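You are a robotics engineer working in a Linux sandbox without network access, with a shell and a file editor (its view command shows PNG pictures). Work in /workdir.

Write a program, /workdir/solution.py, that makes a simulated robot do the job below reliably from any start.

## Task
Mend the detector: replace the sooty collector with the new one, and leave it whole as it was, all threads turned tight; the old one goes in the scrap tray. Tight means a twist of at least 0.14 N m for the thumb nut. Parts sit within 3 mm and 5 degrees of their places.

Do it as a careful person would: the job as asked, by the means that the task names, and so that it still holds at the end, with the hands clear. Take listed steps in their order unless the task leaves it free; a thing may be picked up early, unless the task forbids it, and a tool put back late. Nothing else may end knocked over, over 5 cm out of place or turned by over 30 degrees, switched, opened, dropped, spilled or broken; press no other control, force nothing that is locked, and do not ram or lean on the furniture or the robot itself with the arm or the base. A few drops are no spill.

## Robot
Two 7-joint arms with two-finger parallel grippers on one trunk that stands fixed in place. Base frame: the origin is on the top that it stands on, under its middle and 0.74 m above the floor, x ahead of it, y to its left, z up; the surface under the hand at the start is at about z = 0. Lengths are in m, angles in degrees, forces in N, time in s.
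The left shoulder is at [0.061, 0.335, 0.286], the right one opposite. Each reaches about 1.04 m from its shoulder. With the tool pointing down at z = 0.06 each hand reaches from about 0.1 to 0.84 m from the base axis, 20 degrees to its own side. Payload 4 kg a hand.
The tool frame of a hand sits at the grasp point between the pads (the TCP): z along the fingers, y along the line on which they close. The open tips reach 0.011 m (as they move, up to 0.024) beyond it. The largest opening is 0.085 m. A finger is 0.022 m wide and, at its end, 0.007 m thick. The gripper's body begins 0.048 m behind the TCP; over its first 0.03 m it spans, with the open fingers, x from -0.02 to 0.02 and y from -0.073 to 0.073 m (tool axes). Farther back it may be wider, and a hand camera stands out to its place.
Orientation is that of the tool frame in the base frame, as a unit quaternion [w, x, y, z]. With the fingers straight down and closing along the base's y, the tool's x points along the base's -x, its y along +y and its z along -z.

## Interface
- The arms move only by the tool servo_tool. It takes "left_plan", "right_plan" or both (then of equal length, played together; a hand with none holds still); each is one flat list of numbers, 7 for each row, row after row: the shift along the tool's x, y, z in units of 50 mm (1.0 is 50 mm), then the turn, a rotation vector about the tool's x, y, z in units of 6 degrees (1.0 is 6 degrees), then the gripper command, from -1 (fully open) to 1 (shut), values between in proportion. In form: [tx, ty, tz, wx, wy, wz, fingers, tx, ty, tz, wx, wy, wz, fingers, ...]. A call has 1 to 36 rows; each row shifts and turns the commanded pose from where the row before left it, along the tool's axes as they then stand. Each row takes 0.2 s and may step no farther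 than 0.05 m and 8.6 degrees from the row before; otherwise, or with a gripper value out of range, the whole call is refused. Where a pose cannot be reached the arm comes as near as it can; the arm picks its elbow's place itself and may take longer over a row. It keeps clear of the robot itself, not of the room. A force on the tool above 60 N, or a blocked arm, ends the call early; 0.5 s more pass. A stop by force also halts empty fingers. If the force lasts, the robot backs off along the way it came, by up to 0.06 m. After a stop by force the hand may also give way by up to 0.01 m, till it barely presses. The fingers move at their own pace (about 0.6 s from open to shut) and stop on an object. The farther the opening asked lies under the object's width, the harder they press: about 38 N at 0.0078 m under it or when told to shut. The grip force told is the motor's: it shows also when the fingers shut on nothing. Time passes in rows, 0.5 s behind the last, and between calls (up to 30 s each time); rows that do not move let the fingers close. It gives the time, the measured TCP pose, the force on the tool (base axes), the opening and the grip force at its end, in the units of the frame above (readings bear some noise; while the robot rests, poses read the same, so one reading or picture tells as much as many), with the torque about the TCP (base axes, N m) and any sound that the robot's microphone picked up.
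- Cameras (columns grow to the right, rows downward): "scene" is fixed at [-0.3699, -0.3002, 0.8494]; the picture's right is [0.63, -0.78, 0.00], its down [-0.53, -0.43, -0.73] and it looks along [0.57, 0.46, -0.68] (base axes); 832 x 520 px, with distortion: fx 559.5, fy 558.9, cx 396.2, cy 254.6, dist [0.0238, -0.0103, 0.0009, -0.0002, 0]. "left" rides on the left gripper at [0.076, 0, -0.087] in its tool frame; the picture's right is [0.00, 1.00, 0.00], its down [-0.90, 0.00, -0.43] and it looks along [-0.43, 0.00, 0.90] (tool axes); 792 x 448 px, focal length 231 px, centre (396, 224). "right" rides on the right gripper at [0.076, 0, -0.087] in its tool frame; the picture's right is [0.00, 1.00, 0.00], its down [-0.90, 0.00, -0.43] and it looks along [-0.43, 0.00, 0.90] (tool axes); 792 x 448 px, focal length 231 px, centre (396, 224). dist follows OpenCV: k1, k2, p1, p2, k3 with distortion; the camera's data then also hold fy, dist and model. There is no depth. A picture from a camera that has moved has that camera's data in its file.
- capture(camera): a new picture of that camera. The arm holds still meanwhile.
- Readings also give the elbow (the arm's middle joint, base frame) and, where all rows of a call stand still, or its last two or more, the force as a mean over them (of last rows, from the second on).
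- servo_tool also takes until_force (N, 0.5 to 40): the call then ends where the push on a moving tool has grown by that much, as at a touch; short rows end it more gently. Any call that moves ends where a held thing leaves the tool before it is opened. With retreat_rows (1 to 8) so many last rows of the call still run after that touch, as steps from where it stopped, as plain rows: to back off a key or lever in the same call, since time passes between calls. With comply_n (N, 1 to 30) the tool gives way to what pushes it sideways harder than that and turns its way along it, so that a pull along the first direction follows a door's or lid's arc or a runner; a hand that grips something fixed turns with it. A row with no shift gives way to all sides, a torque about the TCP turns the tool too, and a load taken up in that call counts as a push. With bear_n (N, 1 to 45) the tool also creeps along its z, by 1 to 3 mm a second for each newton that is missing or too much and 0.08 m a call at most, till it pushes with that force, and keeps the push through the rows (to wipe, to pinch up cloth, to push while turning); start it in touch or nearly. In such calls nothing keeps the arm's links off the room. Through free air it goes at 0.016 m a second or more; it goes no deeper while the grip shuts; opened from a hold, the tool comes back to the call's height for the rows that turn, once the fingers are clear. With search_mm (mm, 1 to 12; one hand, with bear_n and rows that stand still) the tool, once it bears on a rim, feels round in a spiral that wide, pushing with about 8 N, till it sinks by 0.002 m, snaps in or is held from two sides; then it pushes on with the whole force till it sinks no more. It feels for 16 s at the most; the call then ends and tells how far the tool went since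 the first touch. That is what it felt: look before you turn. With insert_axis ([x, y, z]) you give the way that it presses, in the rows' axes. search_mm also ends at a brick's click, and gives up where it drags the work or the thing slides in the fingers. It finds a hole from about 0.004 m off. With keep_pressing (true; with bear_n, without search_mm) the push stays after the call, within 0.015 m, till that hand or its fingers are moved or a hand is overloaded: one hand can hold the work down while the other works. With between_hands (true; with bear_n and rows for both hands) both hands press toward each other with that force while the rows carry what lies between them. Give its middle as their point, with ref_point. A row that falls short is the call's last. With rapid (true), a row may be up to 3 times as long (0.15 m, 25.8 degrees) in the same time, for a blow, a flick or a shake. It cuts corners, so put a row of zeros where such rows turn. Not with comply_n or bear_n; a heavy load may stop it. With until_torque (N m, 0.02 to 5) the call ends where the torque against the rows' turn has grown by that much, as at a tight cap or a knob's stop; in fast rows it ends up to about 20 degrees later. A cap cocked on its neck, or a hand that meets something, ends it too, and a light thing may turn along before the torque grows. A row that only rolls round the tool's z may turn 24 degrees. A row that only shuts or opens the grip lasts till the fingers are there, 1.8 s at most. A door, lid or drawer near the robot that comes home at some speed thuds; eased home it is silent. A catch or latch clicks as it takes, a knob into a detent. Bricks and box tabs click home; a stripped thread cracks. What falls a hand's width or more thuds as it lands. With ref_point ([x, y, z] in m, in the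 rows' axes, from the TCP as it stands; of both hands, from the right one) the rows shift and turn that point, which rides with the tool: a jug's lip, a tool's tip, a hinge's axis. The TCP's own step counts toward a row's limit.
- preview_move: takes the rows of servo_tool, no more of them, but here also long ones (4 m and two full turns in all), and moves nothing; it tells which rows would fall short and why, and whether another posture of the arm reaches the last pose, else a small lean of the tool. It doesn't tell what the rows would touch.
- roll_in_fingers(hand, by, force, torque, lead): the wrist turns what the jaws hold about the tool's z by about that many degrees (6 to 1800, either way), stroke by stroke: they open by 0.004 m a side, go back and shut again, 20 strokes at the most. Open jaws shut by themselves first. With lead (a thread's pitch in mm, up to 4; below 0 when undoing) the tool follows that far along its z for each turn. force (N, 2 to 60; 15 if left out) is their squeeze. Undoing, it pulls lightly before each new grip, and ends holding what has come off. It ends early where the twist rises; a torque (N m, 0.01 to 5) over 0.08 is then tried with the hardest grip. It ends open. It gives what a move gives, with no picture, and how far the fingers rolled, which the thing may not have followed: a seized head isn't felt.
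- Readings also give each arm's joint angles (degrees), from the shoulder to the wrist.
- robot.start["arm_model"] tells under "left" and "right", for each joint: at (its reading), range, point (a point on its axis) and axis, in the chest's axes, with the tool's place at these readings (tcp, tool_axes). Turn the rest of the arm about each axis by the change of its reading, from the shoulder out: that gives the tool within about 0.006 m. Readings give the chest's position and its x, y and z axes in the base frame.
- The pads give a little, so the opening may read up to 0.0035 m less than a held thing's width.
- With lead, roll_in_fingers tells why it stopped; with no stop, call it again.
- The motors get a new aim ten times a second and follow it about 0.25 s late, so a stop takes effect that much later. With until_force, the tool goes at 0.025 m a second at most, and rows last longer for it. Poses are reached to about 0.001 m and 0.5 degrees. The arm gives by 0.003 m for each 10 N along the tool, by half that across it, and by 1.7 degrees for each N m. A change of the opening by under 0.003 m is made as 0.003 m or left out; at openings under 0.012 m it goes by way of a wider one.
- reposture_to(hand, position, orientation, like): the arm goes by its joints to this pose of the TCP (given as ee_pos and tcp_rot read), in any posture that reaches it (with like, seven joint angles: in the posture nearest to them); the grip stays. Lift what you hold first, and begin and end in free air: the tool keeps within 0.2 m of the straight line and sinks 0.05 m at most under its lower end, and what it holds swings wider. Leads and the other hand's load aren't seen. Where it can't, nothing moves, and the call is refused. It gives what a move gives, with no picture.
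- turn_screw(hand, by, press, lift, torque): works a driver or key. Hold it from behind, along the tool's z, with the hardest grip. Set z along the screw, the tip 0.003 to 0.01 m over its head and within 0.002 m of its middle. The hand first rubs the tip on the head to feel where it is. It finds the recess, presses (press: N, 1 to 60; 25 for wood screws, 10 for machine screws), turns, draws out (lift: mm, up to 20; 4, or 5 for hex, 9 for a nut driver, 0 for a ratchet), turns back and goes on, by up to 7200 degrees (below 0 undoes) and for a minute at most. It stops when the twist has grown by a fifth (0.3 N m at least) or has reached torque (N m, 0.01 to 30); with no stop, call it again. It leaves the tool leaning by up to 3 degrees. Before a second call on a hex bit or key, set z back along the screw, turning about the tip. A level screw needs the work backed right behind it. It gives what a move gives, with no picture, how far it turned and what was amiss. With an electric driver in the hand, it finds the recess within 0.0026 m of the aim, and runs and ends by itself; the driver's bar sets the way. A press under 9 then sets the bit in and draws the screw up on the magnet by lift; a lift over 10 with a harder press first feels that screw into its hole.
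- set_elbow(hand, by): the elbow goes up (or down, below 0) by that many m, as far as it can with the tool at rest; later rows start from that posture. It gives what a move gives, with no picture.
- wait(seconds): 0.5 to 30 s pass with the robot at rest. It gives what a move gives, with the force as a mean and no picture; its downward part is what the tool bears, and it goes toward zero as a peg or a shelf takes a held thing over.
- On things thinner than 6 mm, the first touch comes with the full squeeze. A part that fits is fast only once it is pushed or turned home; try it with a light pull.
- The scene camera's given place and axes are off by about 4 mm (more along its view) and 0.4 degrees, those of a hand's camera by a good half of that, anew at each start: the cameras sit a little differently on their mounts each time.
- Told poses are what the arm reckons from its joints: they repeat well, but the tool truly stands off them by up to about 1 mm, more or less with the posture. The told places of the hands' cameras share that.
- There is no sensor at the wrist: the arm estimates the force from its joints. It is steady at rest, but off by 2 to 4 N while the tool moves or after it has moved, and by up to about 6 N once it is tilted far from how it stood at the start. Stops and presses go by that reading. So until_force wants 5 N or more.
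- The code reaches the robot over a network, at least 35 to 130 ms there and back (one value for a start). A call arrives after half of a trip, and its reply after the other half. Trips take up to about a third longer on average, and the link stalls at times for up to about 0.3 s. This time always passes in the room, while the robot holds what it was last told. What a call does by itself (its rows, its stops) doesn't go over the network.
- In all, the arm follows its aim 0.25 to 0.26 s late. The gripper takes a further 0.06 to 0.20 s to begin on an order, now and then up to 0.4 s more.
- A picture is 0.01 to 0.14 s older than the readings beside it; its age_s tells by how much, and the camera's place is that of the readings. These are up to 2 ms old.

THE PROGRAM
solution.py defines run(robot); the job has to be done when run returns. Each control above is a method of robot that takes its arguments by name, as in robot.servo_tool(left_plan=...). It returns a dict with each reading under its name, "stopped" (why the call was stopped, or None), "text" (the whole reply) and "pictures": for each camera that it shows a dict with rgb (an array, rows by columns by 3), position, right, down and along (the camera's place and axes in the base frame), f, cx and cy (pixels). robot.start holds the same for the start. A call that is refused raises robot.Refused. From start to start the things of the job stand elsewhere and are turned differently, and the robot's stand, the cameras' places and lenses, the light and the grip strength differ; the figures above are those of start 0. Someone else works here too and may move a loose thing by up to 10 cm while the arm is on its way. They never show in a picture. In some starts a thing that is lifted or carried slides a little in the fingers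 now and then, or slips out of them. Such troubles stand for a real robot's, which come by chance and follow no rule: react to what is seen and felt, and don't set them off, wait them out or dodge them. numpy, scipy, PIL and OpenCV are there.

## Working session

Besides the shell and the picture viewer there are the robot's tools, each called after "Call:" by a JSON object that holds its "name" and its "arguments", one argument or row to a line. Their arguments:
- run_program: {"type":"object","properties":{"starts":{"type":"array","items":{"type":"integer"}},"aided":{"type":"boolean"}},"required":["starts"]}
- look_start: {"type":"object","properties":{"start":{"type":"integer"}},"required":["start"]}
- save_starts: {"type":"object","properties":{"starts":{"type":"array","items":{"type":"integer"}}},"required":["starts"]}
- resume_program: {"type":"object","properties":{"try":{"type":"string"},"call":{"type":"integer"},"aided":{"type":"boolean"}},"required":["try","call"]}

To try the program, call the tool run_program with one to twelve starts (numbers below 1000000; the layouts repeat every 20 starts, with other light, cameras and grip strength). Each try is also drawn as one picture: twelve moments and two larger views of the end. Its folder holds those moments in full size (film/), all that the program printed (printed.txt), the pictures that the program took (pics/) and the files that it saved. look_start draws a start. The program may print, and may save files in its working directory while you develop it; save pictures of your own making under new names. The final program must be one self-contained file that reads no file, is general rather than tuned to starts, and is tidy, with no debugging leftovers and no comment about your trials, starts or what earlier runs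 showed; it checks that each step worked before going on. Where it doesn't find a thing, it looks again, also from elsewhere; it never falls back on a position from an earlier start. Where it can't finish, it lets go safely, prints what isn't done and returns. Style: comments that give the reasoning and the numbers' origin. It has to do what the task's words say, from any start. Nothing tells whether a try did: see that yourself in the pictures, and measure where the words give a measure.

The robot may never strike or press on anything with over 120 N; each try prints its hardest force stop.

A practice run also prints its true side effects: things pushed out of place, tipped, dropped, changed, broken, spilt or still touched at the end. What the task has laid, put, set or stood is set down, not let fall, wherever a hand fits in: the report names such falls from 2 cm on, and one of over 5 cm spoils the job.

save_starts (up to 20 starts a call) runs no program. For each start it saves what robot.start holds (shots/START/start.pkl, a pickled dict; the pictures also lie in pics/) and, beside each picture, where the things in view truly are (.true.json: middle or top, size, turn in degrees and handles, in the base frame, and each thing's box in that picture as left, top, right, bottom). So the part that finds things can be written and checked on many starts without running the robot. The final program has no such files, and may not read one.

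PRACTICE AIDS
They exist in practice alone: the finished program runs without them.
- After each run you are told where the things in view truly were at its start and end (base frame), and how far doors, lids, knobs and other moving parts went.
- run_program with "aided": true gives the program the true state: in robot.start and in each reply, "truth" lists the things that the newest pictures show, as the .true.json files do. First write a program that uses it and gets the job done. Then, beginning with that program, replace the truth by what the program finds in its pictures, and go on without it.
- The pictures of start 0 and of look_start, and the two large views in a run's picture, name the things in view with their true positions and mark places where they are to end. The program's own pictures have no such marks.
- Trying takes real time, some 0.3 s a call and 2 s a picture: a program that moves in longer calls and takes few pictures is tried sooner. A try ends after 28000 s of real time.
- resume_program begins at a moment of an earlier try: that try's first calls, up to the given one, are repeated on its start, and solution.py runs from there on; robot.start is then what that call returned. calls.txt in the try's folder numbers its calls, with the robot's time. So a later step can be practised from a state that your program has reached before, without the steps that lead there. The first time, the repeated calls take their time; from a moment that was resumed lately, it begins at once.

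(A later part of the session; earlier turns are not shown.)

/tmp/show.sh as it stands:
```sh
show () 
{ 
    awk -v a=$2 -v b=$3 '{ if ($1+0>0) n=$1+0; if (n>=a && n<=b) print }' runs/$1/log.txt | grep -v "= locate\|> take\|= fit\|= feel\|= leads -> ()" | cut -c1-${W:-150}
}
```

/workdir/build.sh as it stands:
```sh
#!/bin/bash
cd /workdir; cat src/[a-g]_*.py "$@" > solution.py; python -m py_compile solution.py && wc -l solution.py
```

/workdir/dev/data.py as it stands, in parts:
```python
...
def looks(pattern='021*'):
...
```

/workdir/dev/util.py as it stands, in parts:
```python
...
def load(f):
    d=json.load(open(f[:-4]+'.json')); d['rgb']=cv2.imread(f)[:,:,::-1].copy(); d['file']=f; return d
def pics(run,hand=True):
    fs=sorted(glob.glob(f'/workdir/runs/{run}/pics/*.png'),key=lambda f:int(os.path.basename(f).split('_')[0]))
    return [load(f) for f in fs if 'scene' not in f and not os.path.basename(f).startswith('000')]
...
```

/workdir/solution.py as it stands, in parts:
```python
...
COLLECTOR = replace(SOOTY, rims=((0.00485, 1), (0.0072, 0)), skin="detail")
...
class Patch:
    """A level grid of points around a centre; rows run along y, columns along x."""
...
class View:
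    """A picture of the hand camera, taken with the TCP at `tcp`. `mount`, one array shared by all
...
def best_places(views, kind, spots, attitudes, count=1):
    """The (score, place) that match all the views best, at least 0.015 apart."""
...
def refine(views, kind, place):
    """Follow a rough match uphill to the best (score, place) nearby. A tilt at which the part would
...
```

```bash
cd /workdir; . /tmp/show.sh; W=190 show 056_start419 0 200 | grep -v preview | grep -v "= approach" | head -70
```

```text
0 t=0 STEP setup
          T 
5 t=559 = find_tray -> None ([0.0810 0.1620] 88.000) 
5 t=559 > search new collector
9 t=566   = leads -> ((0.350 [0.2344 -0.0215 0.0164 -167.5 53.2]) (0.285 [0.1245 0.2322 0.0061 223.0 50.0]) (0.333 [0.0616 -0.0531 0.0061 -11.0 50.0]) (0.402 [0.2356 -0.0207 0.0046 -168.0 35
13 t=587   = leads -> ((0.379 [0.2338 -0.0252 0.0061 183.0 50.0]) (0.310 [0.0637 -0.0543 0.0056 -3.0 44.0]) (0.300 [0.1191 0.2303 0.0094 -114.5 42.2]) (0.265 [0.0364 0.2291 0.0105 -35.0 53.9
17 t=607   = leads -> ((0.391 [0.2305 -0.0256 0.0059 169.9 47.2]) (0.324 [0.2306 -0.0199 0.0153 146.1 41.3]) (0.247 [0.2367 0.0383 0.0061 163.0 50.0]) (0.233 [0.0448 0.2364 0.0061 331.0 50.0
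21 t=627   = leads -> ((0.469 [0.1937 -0.0334 0.0245 3.0 98.5]) (0.365 [0.0777 -0.1421 0.0927 159.0 148.6]) (0.446 [0.1960 -0.0284 0.0145 11.0 98.5]) (0.302 [0.2176 -0.0369 0.0421 37.1 149.8
21 t=627   > confirm new collector [0.1937 -0.0334 0.0245 3.0 98.5]
29 t=653     = sight -> False new collector [0.1937 -0.0334 0.0245 3.0 98.5] 
          T new c[0.214, -0.031, 0.016]y116.0t113 cpu7
29 t=653   < confirm -> (False (V V)) 
29 t=653   = leads -> list8 cpu24
33 t=687   = leads -> ((0.404 [0.0385 0.2303 0.0061 337.0 50.0]) (0.319 [0.1296 0.2303 0.0061 203.0 50.0]) (0.287 [0.0719 0.2316 0.0056 -31.0 44.0]) (0.222 [0.0349 0.1146 0.0101 343.0 50.0])
37 t=704   = leads -> ((0.419 [0.0706 -0.1422 0.0974 136.7 155.7]) (0.473 [0.1952 -0.0330 0.0245 0.0 98.5]) (0.487 [0.1978 -0.0293 0.0145 14.0 98.5]) (0.239 [0.1928 -0.0413 0.0398 57.6 142.7
41 t=724   = leads -> ((0.450 [0.1667 -0.0407 0.0398 -179.6 142.7]) (0.364 [0.2038 -0.0252 0.0245 9.0 98.5]) (0.345 [0.1140 -0.1232 0.0388 166.0 140.0]) (0.265 [0.2482 0.0352 0.0071 -179.9 5
41 t=724   > confirm new collector [0.1667 -0.0407 0.0398 -179.6 142.7]
49 t=758     = sight -> False new collector [0.1667 -0.0407 0.0398 -179.6 142.7] 
          T new c[0.214, -0.031, 0.016]y116.0t113 cpu3
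49 t=758   < confirm -> (False (V V)) 
49 t=758   = leads -> list8 cpu21
53 t=787   = leads -> ((0.373 [0.2271 -0.0233 0.0035 -126.0 26.0]) (0.386 [0.2307 -0.0260 0.0156 -122.2 44.9]) (0.206 [0.0963 0.1121 0.0457 121.0 148.6]) (0.213 [0.1971 -0.0329 0.0164 -10.5 
57 t=816   = leads -> ((0.227 [0.1359 0.4683 0.0145 180.0 98.5]) (0.211 [0.0389 0.4703 0.0145 180.0 98.5]) (0.212 [0.1188 0.4694 0.0145 183.0 98.5]) (0.201 [0.0989 0.4683 0.0145 180.0 98.5])
61 t=840   = leads -> ((0.056 [0.0628 -0.2741 0.0000 0.0 0.0]) (0.039 [0.0230 -0.2617 0.0145 343.0 98.5]) (0.023 [0.0778 -0.2791 0.0440 0.0 180.0]) (-0.026 [0.2900 -0.4346 0.0049 91.0 38.0])
61 t=840   > confirm new collector [0.0706 -0.1422 0.0974 136.7 155.7]
69 t=865     = sight -> False new collector [0.0706 -0.1422 0.0974 136.7 155.7] 
          T new c[0.214, -0.031, 0.016]y116.0t113 cpu5
69 t=865   < confirm -> (False (V V)) 
69 t=865   = leads -> list8 cpu17
69 t=865   > confirm new collector [0.1308 -0.0767 0.0439 74.2 158.4]
77 t=899     = sight -> False new collector [0.1308 -0.0767 0.0439 74.2 158.4] 
          T new c[0.214, -0.031, 0.016]y116.0t113 cpu5
77 t=899   < confirm -> (False (V V)) 
77 t=899   = leads -> list8 cpu18
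77 t=899   > confirm new collector [0.1308 -0.1637 0.0429 -29.4 153.3]
85 t=932     = sight -> False new collector [0.1308 -0.1637 0.0429 -29.4 153.3] 
          T new c[0.214, -0.031, 0.016]y116.0t113 cpu4
85 t=932   < confirm -> (False (V V)) 
85 t=932   = leads -> list8 cpu15
85 t=932   > confirm new collector [0.0385 0.2303 0.0061 337.0 50.0]
103 t=972     = sight -> False new collector [0.0385 0.2303 0.0061 337.0 50.0] 
          T new c[0.214, -0.031, 0.016]y116.0t113 cpu4
103 t=972   < confirm -> (False (V V)) 
103 t=972   = leads -> list8 cpu14
103 t=972   > confirm new collector [0.2356 -0.0207 0.0046 -168.0 35.3]
111 t=1002     = sight -> False new collector [0.2356 -0.0207 0.0046 -168.0 35.3] 
          T new c[0.214, -0.031, 0.016]y116.0t113 cpu7
111 t=1002   < confirm -> (False (V V)) 
111 t=1002   = leads -> list8 cpu21
111 t=1002   > confirm new collector [0.1902 -0.1081 0.0429 -149.4 153.3]
119 t=1041     = sight -> False new collector [0.1902 -0.1081 0.0429 -149.4 153.3] 
          T new c[0.214, -0.031, 0.016]y116.0t113 
119 t=1041   < confirm -> (False (V V)) 
119 t=1041   = leads -> list8 cpu17
119 t=1041   > confirm new collector [0.1559 -0.1075 0.0429 -30.6 153.3]
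127 t=1071     = sight -> False new collector [0.1559 -0.1075 0.0429 -30.6 153.3] 
          T new c[0.214, -0.031, 0.016]y116.0t113 cpu3
127 t=1071   < confirm -> (False (V V)) 
127 t=1071   = leads -> list8 cpu15
127 t=1071   > confirm new collector [0.1644 -0.1589 0.0388 206.0 140.0]
135 t=1100     = sight -> False new collector [0.1644 -0.1589 0.0388 206.0 140.0] 
          T new c[0.214, -0.031, 0.016]y116.0t113 cpu4
135 t=1100   < confirm -> (False (V V)) 
135 t=1100   = leads -> list8 cpu14
135 t=1100   > confirm new collector [0.1274 0.1194 0.0145 86.0 98.5]
143 t=1130     = sight -> False new collector [0.1274 0.1194 0.0145 86.0 98.5] 
          T new c[0.214, -0.031, 0.016]y116.0t113 cpu5
143 t=1130   < confirm -> (False (V V)) 
143 t=1130   = leads -> list8 cpu15
143 t=1130   > confirm new collector [0.1725 -0.0856 0.0375 -81.6 136.7]
```

```bash
cd /workdir; cat src/c_vision.py
```

```text
# ------------------------------------------------------------------------------------------------
# Seeing. There is no depth, but the parts' shapes and the heights of what they rest on are known,
# so their edges are drawn into the picture for each place in question and compared with it.
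# ------------------------------------------------------------------------------------------------

DARK = 0.4                      # the black gripper is less bright than this, with the table as 1
GRAIN = 0.015                   # the slope a pixel, on that scale, up to which an edge may be grain
EDGE, BORE, FLAT = range(3)     # along a line of a part, a picture shows: an edge, a dark hole, no edge


class Patch:
    """A level grid of points around a centre; rows run along y, columns along x."""

    def __init__(self, centre, half, step):
        self.step = step
        n = int(np.ceil(half / step))
        self.origin = np.array(centre[:2], float) - n * step
        line = np.arange(2 * n + 1) * step
        self.xy = np.stack(np.meshgrid(line, line), axis=-1) + self.origin

    def at(self, z):
        return np.dstack([self.xy, np.full(self.xy.shape[:2], z)])

    def spots(self, *heights):
        return np.vstack([self.at(z).reshape(-1, 3) for z in heights])

    def lookup(self, grid, points):
        """The values of a grid over this patch at the nearest cells to these points."""
        cell = np.clip(np.rint((points[..., :2] - self.origin) / self.step), 0, len(grid) - 1).astype(int)
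        return grid[cell[..., 1], cell[..., 0]]

    def disc(self, radius):
        size = 2 * int(round(radius / self.step)) + 1
        return cv2.getStructuringElement(cv2.MORPH_ELLIPSE, (size, size))


class View:
    """A picture of the hand camera, taken with the TCP at `tcp`. `mount`, one array shared by all
    views, is how the camera truly sits against its told place: a shift and a rotation vector in the
    camera's axes, and a level shift in the base's."""

    def __init__(self, picture, tcp, mount, table_colour=None):
        rgb = picture["rgb"].astype(np.float32)
        # The grey table fills most of the upper half of a picture, so it sets white and exposure.
        self.table_colour = np.median(rgb[:220], axis=(0, 1)) if table_colour is None else table_colour
        self.rgb = rgb / self.table_colour.astype(np.float32)
        r, g, b = np.moveaxis(self.rgb, 2, 0)
        self.channels = {"grey": (r + g + b) / 3, "brass": (r + g) / 2 - b, "red": r - g, "warm": (r + g - b) / 2}
        grey = cv2.GaussianBlur(self.channels["grey"], (0, 0), 1.2)
        slope = np.hypot(cv2.Sobel(grey, cv2.CV_32F, 1, 0), cv2.Sobel(grey, cv2.CV_32F, 0, 1)) / 8
        tint = cv2.GaussianBlur(np.hypot(self.channels["brass"], self.channels["red"]), (0, 0), 1.5)
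        # Shadows and sheen change the table by under 2 % a pixel.
        self.channels["plain"] = np.float32((slope < 0.02 * np.maximum(grey, 0.7)) & (tint < 0.15))
        self.told = np.array(picture["position"], float)
        axes = np.array([picture["right"], picture["down"], picture["along"]]).T
        self.axes = Rotation.from_matrix(axes).as_matrix()
        self.focal, self.centre = picture["f"], np.array([picture["cx"], picture["cy"]])
        self.tcp, self.mount = tcp, mount

    @property
    def eye(self):
        return self.told + self.axes @ self.mount[:3] + [*self.mount[6:], 0.0]

    def project(self, points, shifts=None):
        """The pixels of points; with `shifts`, a row of pixels for each of these."""
        axes = self.axes @ Rotation.from_rotvec(self.mount[3:6]).as_matrix()
        q = (points - self.eye) @ axes
        if shifts is None:
            return q[..., :2] / np.maximum(q[..., 2:], 1e-3) * self.focal + self.centre
        x, y, z = np.float32(q.T[:, None]) + np.float32(shifts @ axes).T[..., None]
        scale = self.focal / np.maximum(z, 1e-3)
        return np.dstack([x * scale + float(self.centre[0]), y * scale + float(self.centre[1])])

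    def sample(self, channel, points):
        """A channel at a 2-D array of points; NaN where they lie outside the picture."""
        uv = self.project(points).astype(np.float32)
        return cv2.remap(self.channels[channel], uv[..., 0], uv[..., 1], cv2.INTER_CUBIC,
                         borderMode=cv2.BORDER_CONSTANT, borderValue=np.nan)

    def shows(self, points):
        """Whether these points fall in the picture and above the wedge that the gripper fills in it."""
        offsets = self.project(points) - self.centre
        wedge = 15 + 0.5 * np.maximum(np.abs(offsets[..., 0]) - 110, 0)
        return (np.abs(offsets) < self.centre).all(axis=-1) & (offsets[..., 1] < wedge)

    def pixel(self, point):
        """The width of a pixel at this point."""
        return float(np.linalg.norm(point - self.eye)) / self.focal

    @cached_property
    def yellow(self):
        """1 on brass, in light or shade."""
        _, g, b = np.moveaxis(self.rgb, 2, 0)
        return np.clip((g - b) / (g + b + 0.2) / 0.12 - 0.6, 0, 1)

    @cached_property
    def black(self):
        """Higher by 1 on soot than on the table beside it, in light or shade."""
        return np.clip(-np.log2(self.rgb.max(axis=2) + 0.05), 0, 2.2)

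    @cached_property
    def detail(self):
        """1 on rims, glints and other fine detail; 0 where there are only grain and soft shadows."""
        root = np.sqrt(self.channels["grey"])
        fine = np.abs(cv2.GaussianBlur(root, (0, 0), 0.8) - cv2.GaussianBlur(root, (0, 0), 1.6))
        fine = cv2.GaussianBlur(fine, (0, 0), 1.0)
        return np.float32(np.clip((fine - 1.5 * np.median(fine[:220])) / 0.005, 0, 1))

    @cached_property
    def edges(self):
        """Four numbers a pixel: the direction across an edge with its angle doubled, so that it is
        the same whichever side is brighter, and the plain direction toward the brighter side."""
        smooth = cv2.GaussianBlur(np.sqrt(self.rgb), (0, 0), 0.6)     # the root lifts dark parts
        dx, dy = (cv2.Sobel(smooth, cv2.CV_32F, *order) / 8 for order in ((1, 0), (0, 1)))
        doubled = np.dstack([(dx * dx - dy * dy).mean(axis=2), (2 * dx * dy).mean(axis=2)])
        slope = np.linalg.norm(doubled, axis=2, keepdims=True) ** 0.5
        # Against the steepest slope nearby only an edge's crest counts in full, and grain hardly at all.
        scale = cv2.dilate(slope, np.ones((3, 3)))[..., None] + GRAIN
        return np.float32(np.dstack([unit(doubled) * slope, dx.mean(axis=2), dy.mean(axis=2)]) / scale)


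def outline(kind, eye, grown=0.0):
    """The lines of a round part, grown by so much, for an eye given in the part's own frame: points,
    their tangents and their roles. A circle's tangents run anticlockwise as seen from the eye."""
    lines = []

    def circle(radius, h, role):
        out = heading(np.linspace(0, 360, 8 + int(radius / 0.0007), endpoint=False))
        lines.append((radius * out + h * UP, np.cross(UP, out) * np.sign(eye[2] - h), np.full(len(out), role)))

    (bore, _), (rim, _) = kind.rims
    circle(bore, kind.height, BORE)
    circle(kind.foot_bore, 0.0, BORE)
    if kind is NUT:
        circle(bore + 0.003, kind.height, FLAT)      # where it would show its collar if it stood on its head
        knurl = (kind.radius + grown) * heading(np.arange(0, 360, 10.0)) + (kind.height - 0.005) * UP
        lines.append((knurl, np.tile(UP, (len(knurl), 1)), np.full(len(knurl), EDGE)))
    for radius, low, high in np.add(kind.sections, (grown, -grown, grown)):
        circle(radius, low, EDGE)
        circle(radius, high, EDGE)
        if np.linalg.norm(unit(eye)[:2]) > 0.35:     # its sides, unless it is seen end on
            along = np.outer(np.arange(low + 0.002, high, 0.003), UP)
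            for side in np.outer((-radius, radius), unit(np.cross(UP, eye))):
                lines.append((side + along, np.tile(UP, (len(along), 1)), np.full(len(along), EDGE)))
    return [np.concatenate(column) for column in zip(*lines)]


def pierces(kind, points, eye, grown, start=-1.0):
    """Whether the lines from these points to the eye, from `start` on, pass through the grown part."""
    ways, hit = unit(eye - points) + 1e-9, False
    nearest = -(points * ways)[:, :2].sum(axis=1) / (ways * ways)[:, :2].sum(axis=1)
    for radius, *ends in np.add(kind.sections, (grown, -grown, grown)):
        enter, leave = np.sort((ends - points[:, 2:]) / ways[:, 2:]).T.clip(start)
        closest = points + nearest.clip(enter, leave)[:, None] * ways
        hit |= (enter < leave) & (np.hypot(*closest.T[:2]) < radius)
    return hit


def match(view, kind, spots, yaw, tilt):
    """For each of these spots, which lie close together: how well a part resting there would match,
    from 0 (as by chance) to about 1 (sharp edges along its lines, a dark bore, the right colour)."""
    middle, axes = spots.mean(axis=0), turn(yaw, tilt)
    foot = kind.resting(middle, yaw, tilt)[:3]
    eye, pixel = (view.eye - foot) @ axes, view.pixel(foot)

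    def seen(image, points):
        uv = view.project(points @ axes.T + foot, spots - middle)
        return cv2.remap(image, uv[..., 0], uv[..., 1], cv2.INTER_LINEAR)

    lines = outline(kind, eye)
    points, tangents, roles = (column[~pierces(kind, lines[0], eye, -0.0002, 0.001)] for column in lines)
    here, ahead = (view.project((points + step * tangents) @ axes.T + foot) for step in (0, 0.001))
    across = unit(ahead - here)[:, ::-1] * [-1, 1]
    doubled = np.c_[across[:, 0] ** 2 - across[:, 1] ** 2, 2 * across.prod(axis=1)]
    wanted = np.c_[doubled * (1.0 * (roles == EDGE) - (roles == FLAT))[:, None], across * (roles == BORE)[:, None]]
    scores = seen(view.edges, points).reshape(len(spots), -1) @ np.float32(wanted.ravel()) / np.sum(roles != FLAT)
    if kind is CHIMNEY:
        # Its polished sides have faint edges, but it bears a yellow band.
        out = heading(np.arange(0, 360, 20.0))
        facing = kind.radius * out[out @ unit(eye) > 0.4]
        if len(facing):
            scores += 0.35 * seen(view.yellow, np.vstack([facing + 0.012 * UP, facing + 0.019 * UP])).mean(axis=1) - 0.1
    if kind.skin:
        # Its skin has to fill the silhouette evenly and end there; clutter gets about 0.15 for that.
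        mask, halo = getattr(view, kind.skin), pixel * (7 if kind.skin == "detail" else 2)
        inner, outer = (outline(kind, eye, grown)[0][::2] for grown in (-min(0.75 * halo, 0.003), halo))
        values = seen(mask, inner)
        inside = np.maximum(values.mean(axis=1) - 0.5 * values.std(axis=1), 0)
        outside = seen(mask, outer[~pierces(kind, outer, eye, 0.7 * halo)]).mean(axis=1)
        scores = (scores + 0.4 * (np.clip(inside - outside, 0, 1) ** 2 - 0.15)) * np.minimum(2 * inside, 1)
    return scores


def best_places(views, kind, spots, attitudes, count=1):
    """The (score, place) that match all the views best, at least 0.015 apart."""
    tiles = np.unique(np.floor((spots - spots.min(axis=0)) / 0.05), axis=0, return_inverse=True)[1].ravel()
    scores = np.zeros((len(spots), len(attitudes)))
    for tile in np.unique(tiles):
        for column, attitude in enumerate(attitudes):
            scores[tiles == tile, column] = np.mean(
                [match(view, kind, spots[tiles == tile], *attitude) for view in views], axis=0)
    found = []
    for _ in range(count):
        row, column = np.unravel_index(scores.argmax(), scores.shape)
        found.append((float(scores[row, column]), kind.resting(spots[row], *attitudes[column])))
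        scores[np.linalg.norm(spots - spots[row], axis=1) < 0.015] = -1
    return found


def refine(views, kind, place):
    """Follow a rough match uphill to the best (score, place) nearby. A tilt at which the part would
    have to lean on something must match better by 0.06, as much as chance gains from that freedom."""

    def best_near(place, attitudes):
        spot = kind.spot(place)
        return best_places(views, kind, Patch(spot, 0.003, 0.001).spots(spot[2]), attitudes)[0]

    yaw, tilt = place[3:]
    resting = leaning = best_near(place, [(yaw + d, tilt) for d in (range(-9, 10, 3) if tilt % 180 else [0])])
    for step in (12, 12, 6):
        axes = turn(*leaning[1][3:])
        x, y, z = np.transpose([axes @ turn(way, step)[:, 2] for way in range(0, 360, 60)])
        tilted = best_near(leaning[1], np.degrees([np.arctan2(y, x), np.arccos(z.clip(-1, 1))]).T)
        leaning = max(leaning, tilted, key=itemgetter(0))
    if tilt in kind.tilts and abs(leaning[1][4] - tilt) < 13:      # the jaws take that much in their stride
        return max(resting[0], leaning[0] - 0.06), resting[1]
    odd = min(abs(leaning[1][4] - tilt) for tilt in kind.tilts) > 4
    resting = (resting[0] - 0.06 * (tilt not in kind.tilts), resting[1])
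    return max(resting, (leaning[0] - 0.06 if odd else -1, leaning[1]), key=itemgetter(0))


def find_rectangle(mask, patch, size):
    """Where a rectangle is best filled by the mask and clear of it all round: (score, point, yaw)."""
    border = 0.012
    local = Patch((0, 0), np.hypot(*size) / 2 + 2 * border, patch.step).xy
    best = (-1.0, None, None)
    for yaw in np.arange(0, 180, 4.0):
        outside = (np.abs(local @ turn(yaw)[:2, :2]) - size / 2).max(axis=-1)
        inner, outer = outside < 0, (outside > border / 2) & (outside < 1.5 * border)
        kernel = (inner / inner.sum() - outer / outer.sum()).astype(np.float32)
        score = cv2.filter2D(mask.astype(np.float32), -1, kernel, borderType=cv2.BORDER_CONSTANT)
        cell = np.unravel_index(score.argmax(), score.shape)
        if score[cell] > best[0]:
            best = (float(score[cell]), patch.xy[cell], yaw)
    return best


def tinted(view, patch, z, channel, sign):
    """1 where the plane at height z is strongly coloured (blue plate, red tray), else 0;
    a half where the black gripper or the picture's border hides it."""
    points = patch.at(z)
    grey, tint = (np.nan_to_num(view.sample(name, points)) for name in ("grey", channel))
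    return np.where(sign * tint > 0.6 * grey + 0.05, 1.0, np.where(grey < DARK, 0.5, 0.0))


def locate(views, kind, spots, count=1, guess=None):
    """The likeliest (score, place, kind) of a part that rests on one of these spots in any of its ways,
    or about as guessed by (yaw, tilt)."""
    low, high = spots.min(axis=0), spots.max(axis=0)
    if not kind.length:
        # From afar the rims are 8 pixels in radius, and 10 degrees move them by little over one.
        step = 20.0 if (high - low)[:2].max() > 0.1 else 10.0
        tilts = kind.tilts + kind.propped
        attitudes = [(yaw, tilt) for tilt in tilts for yaw in (np.arange(0, 360, step) if tilt % 180 else [0.0])]
        rough = best_places(views, kind, spots, attitudes, count)
        if guess is not None and guess[1] not in kind.tilts:
            rough += best_places(views, kind, spots, [guess])
        return [(*refine(views, kind, place), kind) for _, place in rough]
    patch, found = Patch((low + high) / 2, (high - low)[:2].max() / 2 + 0.09, 0.003), []
    for kind, z in [(PLATE, z) for z in np.unique(spots[:, 2])] + [(EDGEWISE, 0.0)]:
        # From any side, its footprint is what shows blue both near its foot and near its top.
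        blue = [[tinted(view, patch, z + h, "brass", -1) for h in (0.003, kind.height - 0.002)] for view in views]
        score, point, yaw = find_rectangle(np.min(blue, axis=1).mean(axis=0), patch, kind.size)
        found.append((0.7 * score, np.array([*point, z, yaw, 0.0]), kind))     # on the scale of the other scores
    return [max(found, key=itemgetter(0))]


def top_edges(kind, view, place):
    """The edges by which an upright part is measured: points, outward normals and signs."""
    top = place[2] + kind.height
    if kind.rims:
        normals = heading(np.arange(0, 360, 7.5))
        points = [raised(place[:3], top) + radius * normals for radius, sign in kind.rims if sign]
        signs = np.repeat([sign for _, sign in kind.rims if sign], len(normals))
        return np.vstack(points), np.tile(normals, (len(points), 1)), signs
    points, normals = [], []
    for quarter, count in enumerate((10, 24, 10, 24)):
        normal, along = heading(place[3] + 90.0 * quarter), heading(place[3] + 90.0 * quarter + 90)
        out, length = np.roll(kind.size, quarter) / 2
        middle = place[:3] + out * normal
        # The plate's sides are blue too: where one faces the camera, blue ends at its lower edge.
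        middle[2] = place[2] if normal @ (view.eye - middle) > 0 else top
        points.append(middle + np.linspace(-0.9, 0.9, count)[:, None] * length * along)
        normals.append(np.tile(normal, (count, 1)))
    return np.vstack(points), np.vstack(normals), np.ones(68)


class Edges:
    """The picture's edges next to those of a part's top, looked for within `reach` across them."""

    def __init__(self, view, kind, place, reach):
        self.view, self.kind = view, kind
        points, normals, self.signs = top_edges(kind, view, place)
        step, margin = 0.0001, 8
        offsets = np.arange(-round(reach / step) - margin, round(reach / step) + margin + 1) * step
        profiles = view.sample(kind.channel, points[:, None] + offsets[:, None] * normals[:, None])
        slopes = np.nan_to_num(ndimage.gaussian_filter1d(profiles, 3, axis=1, order=1, mode="nearest"))
        slopes = (slopes * self.signs[:, None])[:, margin:-margin]
        best = slopes.argmax(axis=1)
        found = points + offsets[best + margin, None] * normals
        self.pixels = view.project(found)
        self.across = unit(view.project(found + step * np.cross(UP, normals)) - self.pixels)[:, ::-1] * [1, -1]
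        self.outward = np.sign(((view.project(found + step * normals) - self.pixels) * self.across).sum(axis=1))
        # An edge counts in full from 8 % of the table's brightness a pixel; grain makes about 2 %.
        contrast = slopes.max(axis=1) / step * view.pixel(points[0])
        self.weights = np.clip(contrast / 0.08, 0, 1) * ((best > 0) & (best < slopes.shape[1] - 1))

    def misses(self, place, bloom):
        """In pixels. Blur makes bright faces look wider all round, by `bloom` pixels."""
        drawn = self.view.project(top_edges(self.kind, self.view, place)[0])
        return ((drawn - self.pixels) * self.across).sum(axis=1) - bloom * self.signs * self.outward

    def residuals(self, place, bloom):
        """Damped beyond a third of a pixel, so that stray edges pull no harder than good ones."""
        misses = self.misses(place, bloom)
        return self.weights * misses / np.sqrt(1 + np.abs(misses) / 0.3)

    def agreement(self, place, bloom):
        return float(np.mean(self.weights * (np.abs(self.misses(place, bloom)) < 0.7)))


def on_rims(view, kind, place):
    """The place within 0.002 at which a round part's rims show best. Contrast counts only up to a
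    point, so that a faint whole circle beats a glint on the chamfer beside it."""
    points, normals, signs = top_edges(kind, view, place)
    shifts, across = Patch((0, 0), 0.002, 0.0002).spots(0.0), 0.6 * view.pixel(points[0]) * normals
    outer, inner = (view.sample(kind.channel, points + shifts[:, None] + side * across) for side in (1, -1))
    contrast = np.nan_to_num(outer - inner) * signs
    return np.r_[place[:3] + shifts[(contrast / (np.abs(contrast) + 0.1)).mean(axis=1).argmax()], place[3:]]


def fit(views, kind, place):
    """Refine an upright part's place on the edges of its top; also gives the share that agree.
    One view can't tell height from distance, so the height is set free only with several."""
    start = np.array([*(on_rims(views[-1], kind, place) if kind.rims else place)[:4], 0.0])
    doubt = np.array([0.02, 0.02, 0.001 if len(views) > 1 else 0.00001, 20.0, 0.3])
    x = start
    for reach in (0.001, 0.001) if kind.rims else (0.006, 0.003, 0.0012):
        edges = [Edges(view, kind, x, reach) for view in views]
        x = least_squares(lambda v: np.concatenate([e.residuals(v, v[4]) for e in edges] + [(v - start) / doubt]),
                          x, x_scale=doubt).x
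    return np.r_[x[:4], 0.0], float(np.mean([e.agreement(x, x[4]) for e in edges]))


def stray(view, kind, believed, lowest):
    """How far from its believed place an upright part shows, if it may be up to 0.012 higher or
    `lowest` lower. The camera looks at a slant, so a change of height shows as two thirds as much."""
    if kind is PLATE:
        place, agree = fit([view], kind, believed)
        return apart(place, believed) if agree > 0.5 else np.inf
    top = believed[2] + kind.height
    spots = Patch(believed, 0.004, 0.001).spots(*(top - 0.001 + np.arange(-lowest, 0.012, 0.002)))
    ray = best_places([view], kind.lid, spots, [(0.0, 0.0)])[0][1][:3] + kind.height * UP - view.eye
    # The point at the believed height that lies in the same line of sight.
    guess = np.r_[(view.eye + ray * (top - view.eye[2]) / ray[2])[:2], believed[2:]]
    return apart(fit([view], kind, guess)[0], believed)


def calibrate(views, centre, yaw):
    """Fit the camera's mount together with the places of both nuts and the chimney.

    Turning the hand about the vertical shows the mount's sideways error; the studs' known
    distance gives the scale and with it the camera's height. Returns the three points and the
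    share of edges that agree.
    """
    kinds, mount = (NUT, NUT, CHIMNEY), views[0].mount
    # The camera rides on the hand, so what doesn't turn of its told distance from the TCP is an error.
    terms = np.vstack([np.c_[view.axes, -np.eye(3, 2)] for view in views])
    mount[6:] = np.linalg.lstsq(terms, np.ravel([view.told - view.tcp for view in views]), rcond=None)[0][3:]
    points = [centre + side * STUD_OFFSET * heading(yaw)[:2] for side in (-1, 1, 0)]
    # Each picture alone first, as the raw mount may be off by more than an edge search reaches.
    edges = []
    for view in views:
        for kind, point in zip(kinds, points):
            spots = Patch(point, 0.012, 0.001).spots(kind.seat + kind.height - 0.001)
            guess = best_places([view], kind.lid, spots, [(0.0, 0.0)])[0][1]
            edges.append(Edges(view, kind, fit([view], kind, guess)[0], 0.0012))

    def places(x):
        mount[:6] = x[:6]
        return [np.array([*x[6 + 2 * i:8 + 2 * i], kind.seat, 0]) for i, kind in enumerate(kinds)] * len(views)

    def residuals(x):
        span = np.linalg.norm(x[6:8] - x[8:10]) - 2 * STUD_OFFSET
        priors = np.r_[x[:3] / 0.004, x[3:6] / 0.005, span / 0.00005, x[12] / 0.3]
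        return np.concatenate([e.residuals(place, x[12]) for e, place in zip(edges, places(x))] + [priors])

    x = least_squares(residuals, np.r_[mount[:6], np.ravel(points), 0], x_scale=np.r_[np.full(12, 0.001), 0.3]).x
    agree = np.mean([e.agreement(place, x[12]) for e, place in zip(edges, places(x))])
    return x[6:12].reshape(3, 2), float(agree)


def bare_table(view, patch, seed):
    """Where the picture shows plain grey table that hangs together with the cells in `seed`."""
    plain = np.uint8(np.nan_to_num(view.sample("plain", patch.at(0.0))) > 0.5)
    # Opening cuts the narrow necks through which the table would leak into other pale faces.
    _, labels = cv2.connectedComponents(cv2.morphologyEx(plain, cv2.MORPH_OPEN, patch.disc(0.010)))
    return np.isin(labels, np.unique(labels[seed])) & (labels > 0)


def vanished(view, kind, place):
    """Whether the picture shows plain table, and not the gripper, where an upright part's top should be."""
    points = top_edges(kind, view, place)[0][None]
    return np.mean((view.sample("plain", points) > 0.5) & (view.sample("grey", points) > DARK)) > 0.9
```

```bash
cd /workdir; cat /tmp/pp.py | head -30; cat dev/shim.py | head -160
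```

```text
import sys,pickle; sys.path.insert(0,'/workdir/dev')
from util import *
ims=[]
for a in sys.argv[1:]:
    run,n=a.split(':'); L=pickle.load(open(f'/workdir/runs/{run}/looks.pkl','rb')); P=pics(run)
    i=min(range(len(L)),key=lambda i:abs(L[i]['n']-int(n))); im=P[i]['rgb'][:,:,::-1].copy()
    cv2.putText(im,f"{a} {L[i]['pose'].round(2).tolist()}",(3,440),0,0.5,(0,255,255),1); ims.append(im)
grid(ims,2)


# ---- development shim ----
import time as _time, traceback as _tb, pickle as _pk
_LOG=open('log.txt','w'); _STATE={}
def _fmt(x):
    if isinstance(x,Option): return f'O({x.cost:.1f} {_fmt(x.pose)} t{x.tilt:.0f} g{x.gap*1000:.0f}{" ROUGH" if x.rough else ""})'
    if isinstance(x,Part): return x.name
    if isinstance(x,Kind): return f'K{x.width}'
    if isinstance(x,np.ndarray):
        if x.size>8: return f'arr{x.shape}'
        return '['+' '.join(f'{v:.4f}' if i<3 and abs(v)<1 else f'{v:.1f}' for i,v in enumerate(x.ravel()))+']'
    if isinstance(x,float): return f'{x:.3f}'
    if isinstance(x,View): return 'V'
    if isinstance(x,(list,tuple)):
        return f'list{len(x)}' if len(x)>5 else '('+' '.join(_fmt(v) for v in x)+')'
    if callable(x): return 'f'
    return str(x)[:90]
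def _log(*a): _LOG.write(f"{_STATE.get('n',0)} t={_STATE.get('t',0):.0f} "+'  '*_STATE.get('d',0)+' '.join(_fmt(x) for x in a)+'\n'); _LOG.flush()
def _truth(name=None):
    out=[]
    for t in _STATE.get('truth',[]):
        if t['name'] in('leaflet',) or 'centre' not in t: continue
        if name is None or t['name'].split()[-1] in name and (not name.endswith('collector') or t['name']==name): out.append(f"{t['name'][:5]}{t['centre']}y{t.get('yaw')}t{t.get('tilt')}")
    return ' '.join(out)
def _wrap(owner,name,before=False,after=None,args=True):
    f=globals()[name] if owner is None else getattr(owner,name)
    def g(*a,**k):
        shown=(a if owner is None else a[1:]) if args else ()
        if before: _log('>',name,*shown)
        _STATE['d']=_STATE.get('d',0)+before; c=_time.process_time()
        try: o=f(*a,**k)
        except (Lost,Failure) as e:
            _STATE['d']-=before; _log('!',name,type(e).__name__,str(e)); raise
        _STATE['d']-=before; c=_time.process_time()-c
        if not before or o is not None or after: _log('<' if before else '=',name,*(() if before else shown),'->',o,*(after(*a) if after else ()),f'cpu{c:.0f}' if c>3 and not before else '')
        return o
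    if owner is None: globals()[name]=g
    else: setattr(owner,name,g)
_T=lambda name:'\n          T '+_truth(name) if _STATE.get('truth') else ''
class _S(str): pass
_fmt0=_fmt
def _fmt(x): return x if isinstance(x,_S) else _fmt0(x)
for _n in('confirm','search','carry','take','park','unscrew','tighten','fit_on','scrapped','withdraw','sweep'): _wrap(Job,_n,True)
_wrap(Job,'approach',args=False)
_wrap(Job,'leads',args=False)
_wrap(Job,'pitch_for_tray')
_wrap(Job,'find_tray',args=False,after=lambda s,*a:(s.bench.tray,))
_wrap(Job,'sight',args=False,after=lambda s,p,*a:(p,p.place,_S(_T(p.name))))
_wrap(Job,'reach_for',args=False,after=lambda s,p,*a:(p,p.place))
_wrap(Job,'grip',args=False,after=lambda s,p,*a:(s.hand.opening*1000,s.load.foot,s.load.pitch,s.load.tilt,s.load.exact))
_wrap(Job,'set_down',after=lambda s,*a:(s.hand.pose,))
_wrap(Job,'load_stray',after=lambda s,*a:(s.load.place(s.hand.pose),_S(_T(s.load.part.name))))
_stray=stray
def stray(*a):
    o=_stray(*a); _log('stray mm',float(o*1000),a[1],a[3]); return o
for _n in('locate','fit','calibrate'): _wrap(None,_n,args=False)
_wrap(Hand,'feel',after=lambda s,*a:(s.pose[2]*1000,))
_wrap(Hand,'twist',after=lambda s,*a:(s.stopped or '',s.opening*1000,_STATE.get('moment')))
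_steps=Job.steps
def _steps2(self):
    def mk(name,step):
        def g():
            _STATE['d']=0; _STATE['step']=name; _save(self,('step',name)); _log('STEP',name); _LOG.write('          T '+_truth()+'\n')
            try: step()
            except (Failure,Lost): raise
            except Exception: _LOG.write(_tb.format_exc()); print(_tb.format_exc()[-700:]); raise
        return g
    return [(n,mk(n,s)) for n,s in _steps(self)]
Job.steps=_steps2
_LOOKS=[]
_look=Hand.look
def _look2(self,*a,**k):
    v=_look(self,*a,**k); _LOOKS.append(dict(told=v.told,mount=v.mount,colour=v.table_colour,truth=_STATE.get('truth'),pose=self.pose.copy(),opening=self.opening,n=_STATE['n'])); return v
Hand.look=_look2
class _Robot:
    def __init__(s,r): s._r=r; s.start=r.start; s.Refused=r.Refused
    def __getattr__(s,k):
        f=getattr(s._r,k)
        def g(**kw):
            _STATE['n']=_STATE.get('n',0)+1
            try: o=f(**kw)
            except s.Refused as e: _log('   refused',k,str(e)); raise
            if 'time_s' in o: _STATE['t']=o['time_s']
            if k=='set_elbow': _log('   ELBOW raised',_STATE.get('el'),o[kw['hand']+'_elbow'],o[kw['hand']+'_ee_pos'])
            _STATE['el']=min([o[d+'_elbow'] for d in('left','right') if d+'_elbow' in o] or [_STATE.get('el')],key=lambda e:e[2])
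            if _STATE['el'] and _STATE['el'][2]<_STATE.get('low',0.46): _STATE['low']=_STATE['el'][2]-0.01; _log('   LOW elbow',_STATE['el'])
            for d in('left','right'):
                if d+'_joint angles' in o and (o[d+'_joint angles'][5]<0)!=_STATE.get('flip'+d,False):
                    _STATE['flip'+d]=o[d+'_joint angles'][5]<0; _log('   FLIP',d,_S(str(o[d+'_joint angles'])),o[d+'_ee_pos'])
            if k=='reposture_to': _log('   REPOSTURE',_S(str(o[kw['hand']+'_joint angles'])),o[kw['hand']+'_ee_pos'])
            if o.get('truth'): _STATE['truth']=o['truth']
            for d in('left','right'):
                if d+'_plan' in kw and d+'_moment' in o: _STATE['moment']=o[d+'_moment']
            extra=[l[:200] for l in o['text'].split('\n') if l and not l.startswith(('left_','right_','chest','time','hardest','stops so')) and 'joints allow' not in l]
            if k=='preview_move':
                if 'fall short' in o['text']: _log('   preview',o['text'][:90].replace('\n',' '),o['text'][90:180].replace('\n',' '))
            elif k!='capture' and extra and not (len(extra)==1 and ('the force on the tool changed' in extra[0])): _LOG.write(f"{_STATE['n']}    reply {extra}\n")
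            return o
        return g
_run=run
def run(robot):
    try: _run(_Robot(robot))
    except Exception: _LOG.write(_tb.format_exc()); print(_tb.format_exc()[-700:])
    _LOG.write('END T '+_truth()+'\n'); _LOG.close(); _pk.dump(_LOOKS,open('looks.pkl','wb')); _pk.dump(_SAVED,open('states.pkl','wb'))


import zlib as _zl, base64 as _b64
_KINDS=dict(NUT=NUT,PLATE=PLATE,EDGEWISE=EDGEWISE,CHIMNEY=CHIMNEY,RING=RING,SOOTY=SOOTY,COLLECTOR=COLLECTOR)
def _save(job,tag):
    if job.bench is None or not hasattr(job,'new') or job.new not in job.bench.parts: return
    b=job.bench; kn=lambda k:[n for n,v in _KINDS.items() if v is k][0]
    st=dict(bench={k:v for k,v in vars(b).items() if k not in('patch','parts')},parts=[dict(vars(p),kind=kn(p.kind)) for p in b.parts],
            hand={k:v for k,v in vars(job.hand).items() if k!='robot'},side=job.side,idle=job.idle,step=_STATE.get('step'),tag=tag,
            load=job.load and dict(vars(job.load),part=b.parts.index(job.load.part)))
    _SAVED[_STATE.get('n',0)]=_zl.compress(_pk.dumps(st))
_SAVED={}
def _saving(name):
    f=getattr(Job,name)
    def g(self,part,*a,**k):
        _save(self,(name,part.name)); return f(self,part,*a,**k)
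    setattr(Job,name,g)
for _n in('take','search'): _saving(_n)
```

```bash
cd /workdir; python /tmp/pp.py 056_start419:25 056_start419:29 056_start419:21 056_start419:37; cat dev/util.py | head -60
```

```text
import glob,json,os,re,cv2,numpy as np
def load(f):
    d=json.load(open(f[:-4]+'.json')); d['rgb']=cv2.imread(f)[:,:,::-1].copy(); d['file']=f; return d
def pics(run,hand=True):
    fs=sorted(glob.glob(f'/workdir/runs/{run}/pics/*.png'),key=lambda f:int(os.path.basename(f).split('_')[0]))
    return [load(f) for f in fs if 'scene' not in f and not os.path.basename(f).startswith('000')]
DET={s:(0.138,0.135) for s in range(20)}
DET.update({1:(0.038,0.135),15:(0.038,0.135),5:(0.138,0.085),13:(0.138,0.085),10:(0.138,0.185),16:(0.138,0.185),19:(0.062,-0.135)})
NEW=dict(enumerate([(.115,.047),(.115,.117),(.182,-.018),(.258,-.018),(.281,.146),(.056,-.145),(.091,-.031),(.017,.235),(.231,.239),(.145,.011),(.045,-.105),(.271,.095),(.066,.241),(.084,.199),(.174,.26),(.162,.089),(.158,-.009),(.261,.187),(.087,.068),(.148,.03)]))
LEAF={0:(0.392,0.1,-102),1:(0.309,0.256,-93),2:(0.337,0.163,-86),3:(0.377,0.252,-93),4:(0.441,0.111,-96),5:(0.456,0.03,-100),6:(0.304,0.086,-86),7:(0.372,0.019,-84),8:(0.442,0.056,-105),9:(0.45,0.164,-81),10:(0.42,0.073,-87),11:(0.455,0.137,-94),12:(0.464,0.118,-101),13:(0.446,0.186,-84),14:(0.343,0.192,-91),15:(0.346,0.171,-107),16:(0.359,0.214,-101),17:(0.456,0.194,-104),18:(0.426,0.1,-84),19:(-0.239,-0.089,93)}
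def grid(ims,cols,out='/tmp/a.png'):
    ims=list(ims)
    while len(ims)%cols: ims.append(ims[0]*0)
    cv2.imwrite(out,np.vstack([np.hstack(ims[i:i+cols]) for i in range(0,len(ims),cols)]))
```

View /tmp/a.png

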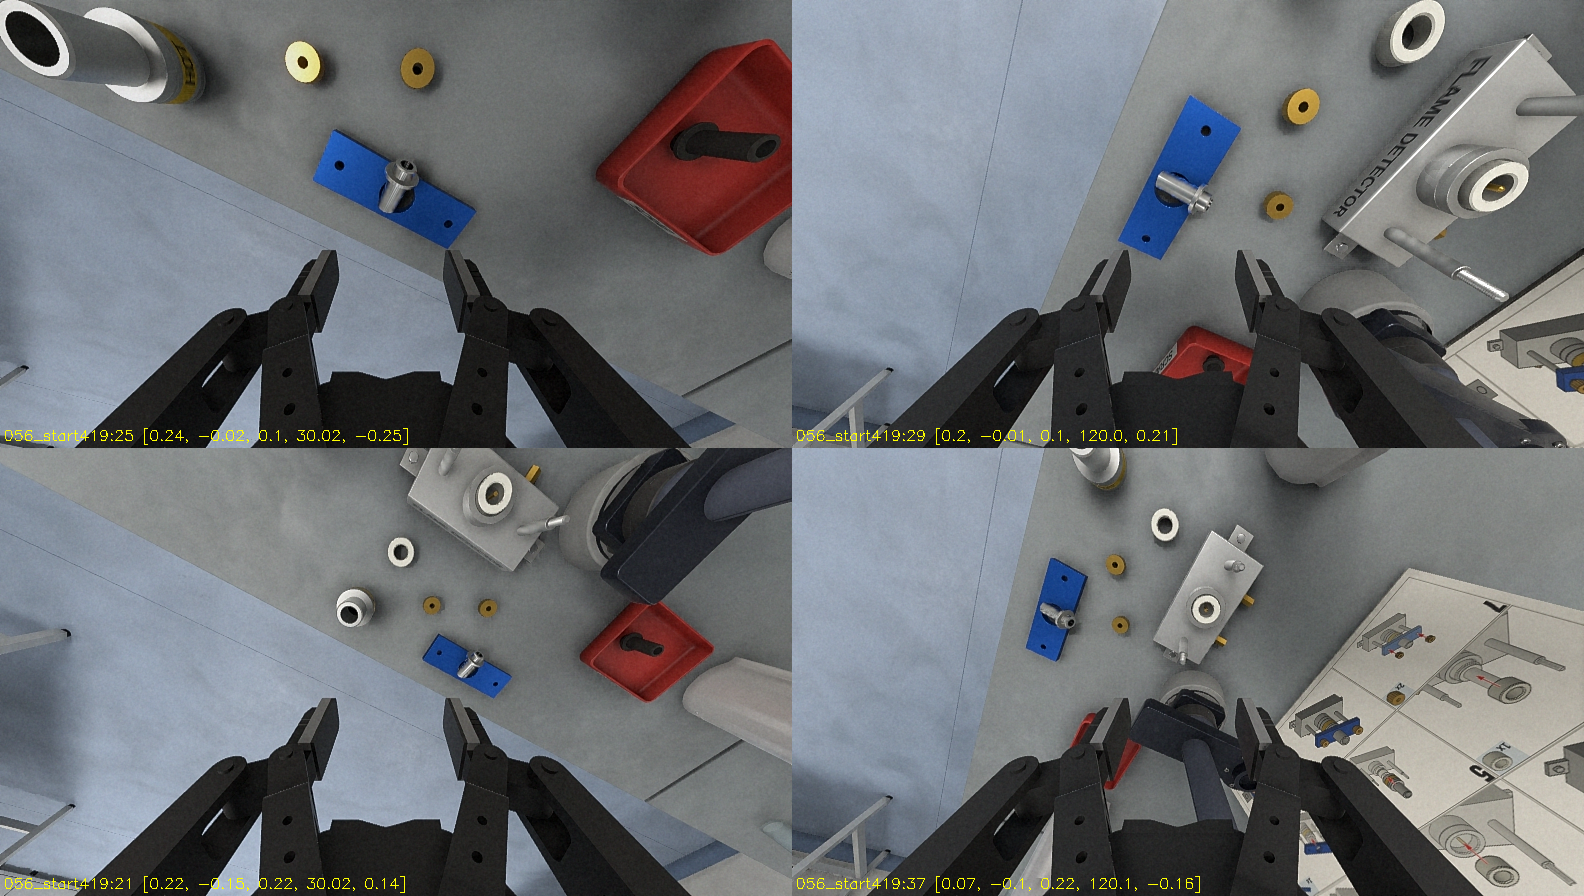

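```bash
cd /workdir; ./build.sh; cat > /tmp/t1.py <<'E'
import sys,pickle,time; sys.path.insert(0,'/workdir/dev'); sys.path.insert(0,'/workdir')
from util import *
from solution import *
run='056_start419'
L=pickle.load(open(f'/workdir/runs/{run}/looks.pkl','rb')); P=pics(run)
def view(n):
    i=min(range(len(L)),key=lambda i:abs(L[i]['n']-n)); l=L[i]
    return View(P[i],l['pose'][:3],l['mount'],l['colour'])
V=[view(25),view(29)]
kind=COLLECTOR
for z in (0,0.01):
  spots=Patch((0.2155,-0.032),0.025,0.001).spots(z)
  for tilt in (0,50,98.5,120,140,180):
    att=[(y,tilt) for y in (np.arange(0,360,10.) if tilt%180 else [0.])]
    t=time.time(); s,p=best_places(V,kind,spots,att)[0]; t1=time.time(); r=refine(V,kind,p)
    print(z,tilt,round(s,3),p.round(3),round(r[0],3),r[1].round(3),round(t1-t,1),round(time.time()-t1,1))
E
python /tmp/t1.py; ls dev/eval*.py; sed -n 1,60p dev/evalA.py
```

```text
1964 solution.py
0 0 0.162 [ 0.224 -0.027  0.     0.     0.   ] 0.188 [ 2.2e-01 -2.2e-02  2.0e-03 -6.0e+01  1.8e+01] 0.1 0.1
0 50 0.297 [ 2.33e-01 -2.50e-02  6.00e-03  1.90e+02  5.00e+01] 0.25 [ 2.34e-01 -2.50e-02  8.00e-03 -1.70e+02  6.20e+01] 1.1 0.1
0 98.5 0.235 [ 1.95e-01 -2.90e-02  1.40e-02  0.00e+00  9.85e+01] 0.353 [ 1.95000e-01 -3.30000e-02  2.50000e-02  8.66100e+00  1.13406e+02] 1.2 0.1
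0 120 0.294 [ 1.95e-01 -3.40e-02  2.90e-02  1.00e+01  1.20e+02] 0.367 [ 1.95e-01 -3.30e-02  2.50e-02  7.00e+00  1.14e+02] 1.2 0.1
0 140 0.184 [ 2.12e-01 -2.80e-02  3.90e-02  0.00e+00  1.40e+02] 0.153 [ 2.13e-01 -2.70e-02  4.10e-02  0.00e+00  1.46e+02] 1.2 0.1
0 180 0.143 [ 2.22e-01 -3.00e-02  4.40e-02  0.00e+00  1.80e+02] 0.147 [ 2.22e-01 -3.00e-02  4.40e-02  0.00e+00  1.80e+02] 0.0 0.1
0.01 0 0.168 [ 0.207 -0.03   0.01   0.     0.   ] 0.163 [ 0.207 -0.03   0.01   0.     0.   ] 0.0 0.1
0.01 50 0.295 [ 2.31e-01 -2.60e-02  1.60e-02  2.00e+02  5.00e+01] 0.274 [ 2.33e-01 -2.70e-02  1.60e-02  1.94e+02  5.00e+01] 1.1 0.1
0.01 98.5 0.247 [ 1.95e-01 -3.30e-02  2.40e-02  1.00e+01  9.85e+01] 0.258 [ 1.94e-01 -3.20e-02  2.40e-02  1.00e+00  9.85e+01] 1.1 0.1
0.01 120 0.18 [ 2.31e-01 -3.20e-02  3.90e-02  1.80e+02  1.20e+02] 0.13 [ 2.31000e-01 -3.00000e-02  3.70000e-02  1.79825e+02  1.16872e+02] 1.2 0.1
0.01 140 0.162 [ 2.07e-01 -2.90e-02  4.90e-02  0.00e+00  1.40e+02] 0.107 [ 2.08000e-01 -3.00000e-02  5.00000e-02  5.59100e+00  1.42697e+02] 1.1 0.1
0.01 180 0.1 [ 2.09e-01 -3.20e-02  5.40e-02  0.00e+00  1.80e+02] 0.113 [ 2.18e-01 -3.20e-02  5.20e-02  1.80e+02  1.50e+02] 0.0 0.1
dev/evalA.py
dev/evalL.py
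import sys; sys.path.insert(0,'/workdir/dev')
from vis import *
import time
E=pickle.load(open('/tmp/episodes.pkl','rb')); name=[k for k in KIND if k.startswith(sys.argv[1])][0]; kind=KIND[name]
K=[k for k in E if k[1]==name]; K=[k for k in K if k[3]>20]+[k for k in K if k[3]<=20][::5]
out=[]
for k in K:
    c=np.array(k[2]); L=sorted([s for s in E[k] if 0.13<s['d']<0.3],key=lambda s:s['d'])[:3]
    lev=0.004 if name[0]=='s' and k[3]<20 and c[2]>0.024 else 0.0
    for s in L:
        v=view(s); sp=S.Patch(c,0.012,0.001).spots(lev); S.DEBUG=True
        R={t:np.array([S.match(v,kind,sp,y,t) for y in (np.arange(0,360,10.) if t%180 else [0.])]) for t in kind.tilts}
        out.append((k,s['n'],s['d'],sp,R))
pickle.dump(out,open(f'/tmp/A_{sys.argv[1]}.pkl','wb')); print(name,len(out))
```

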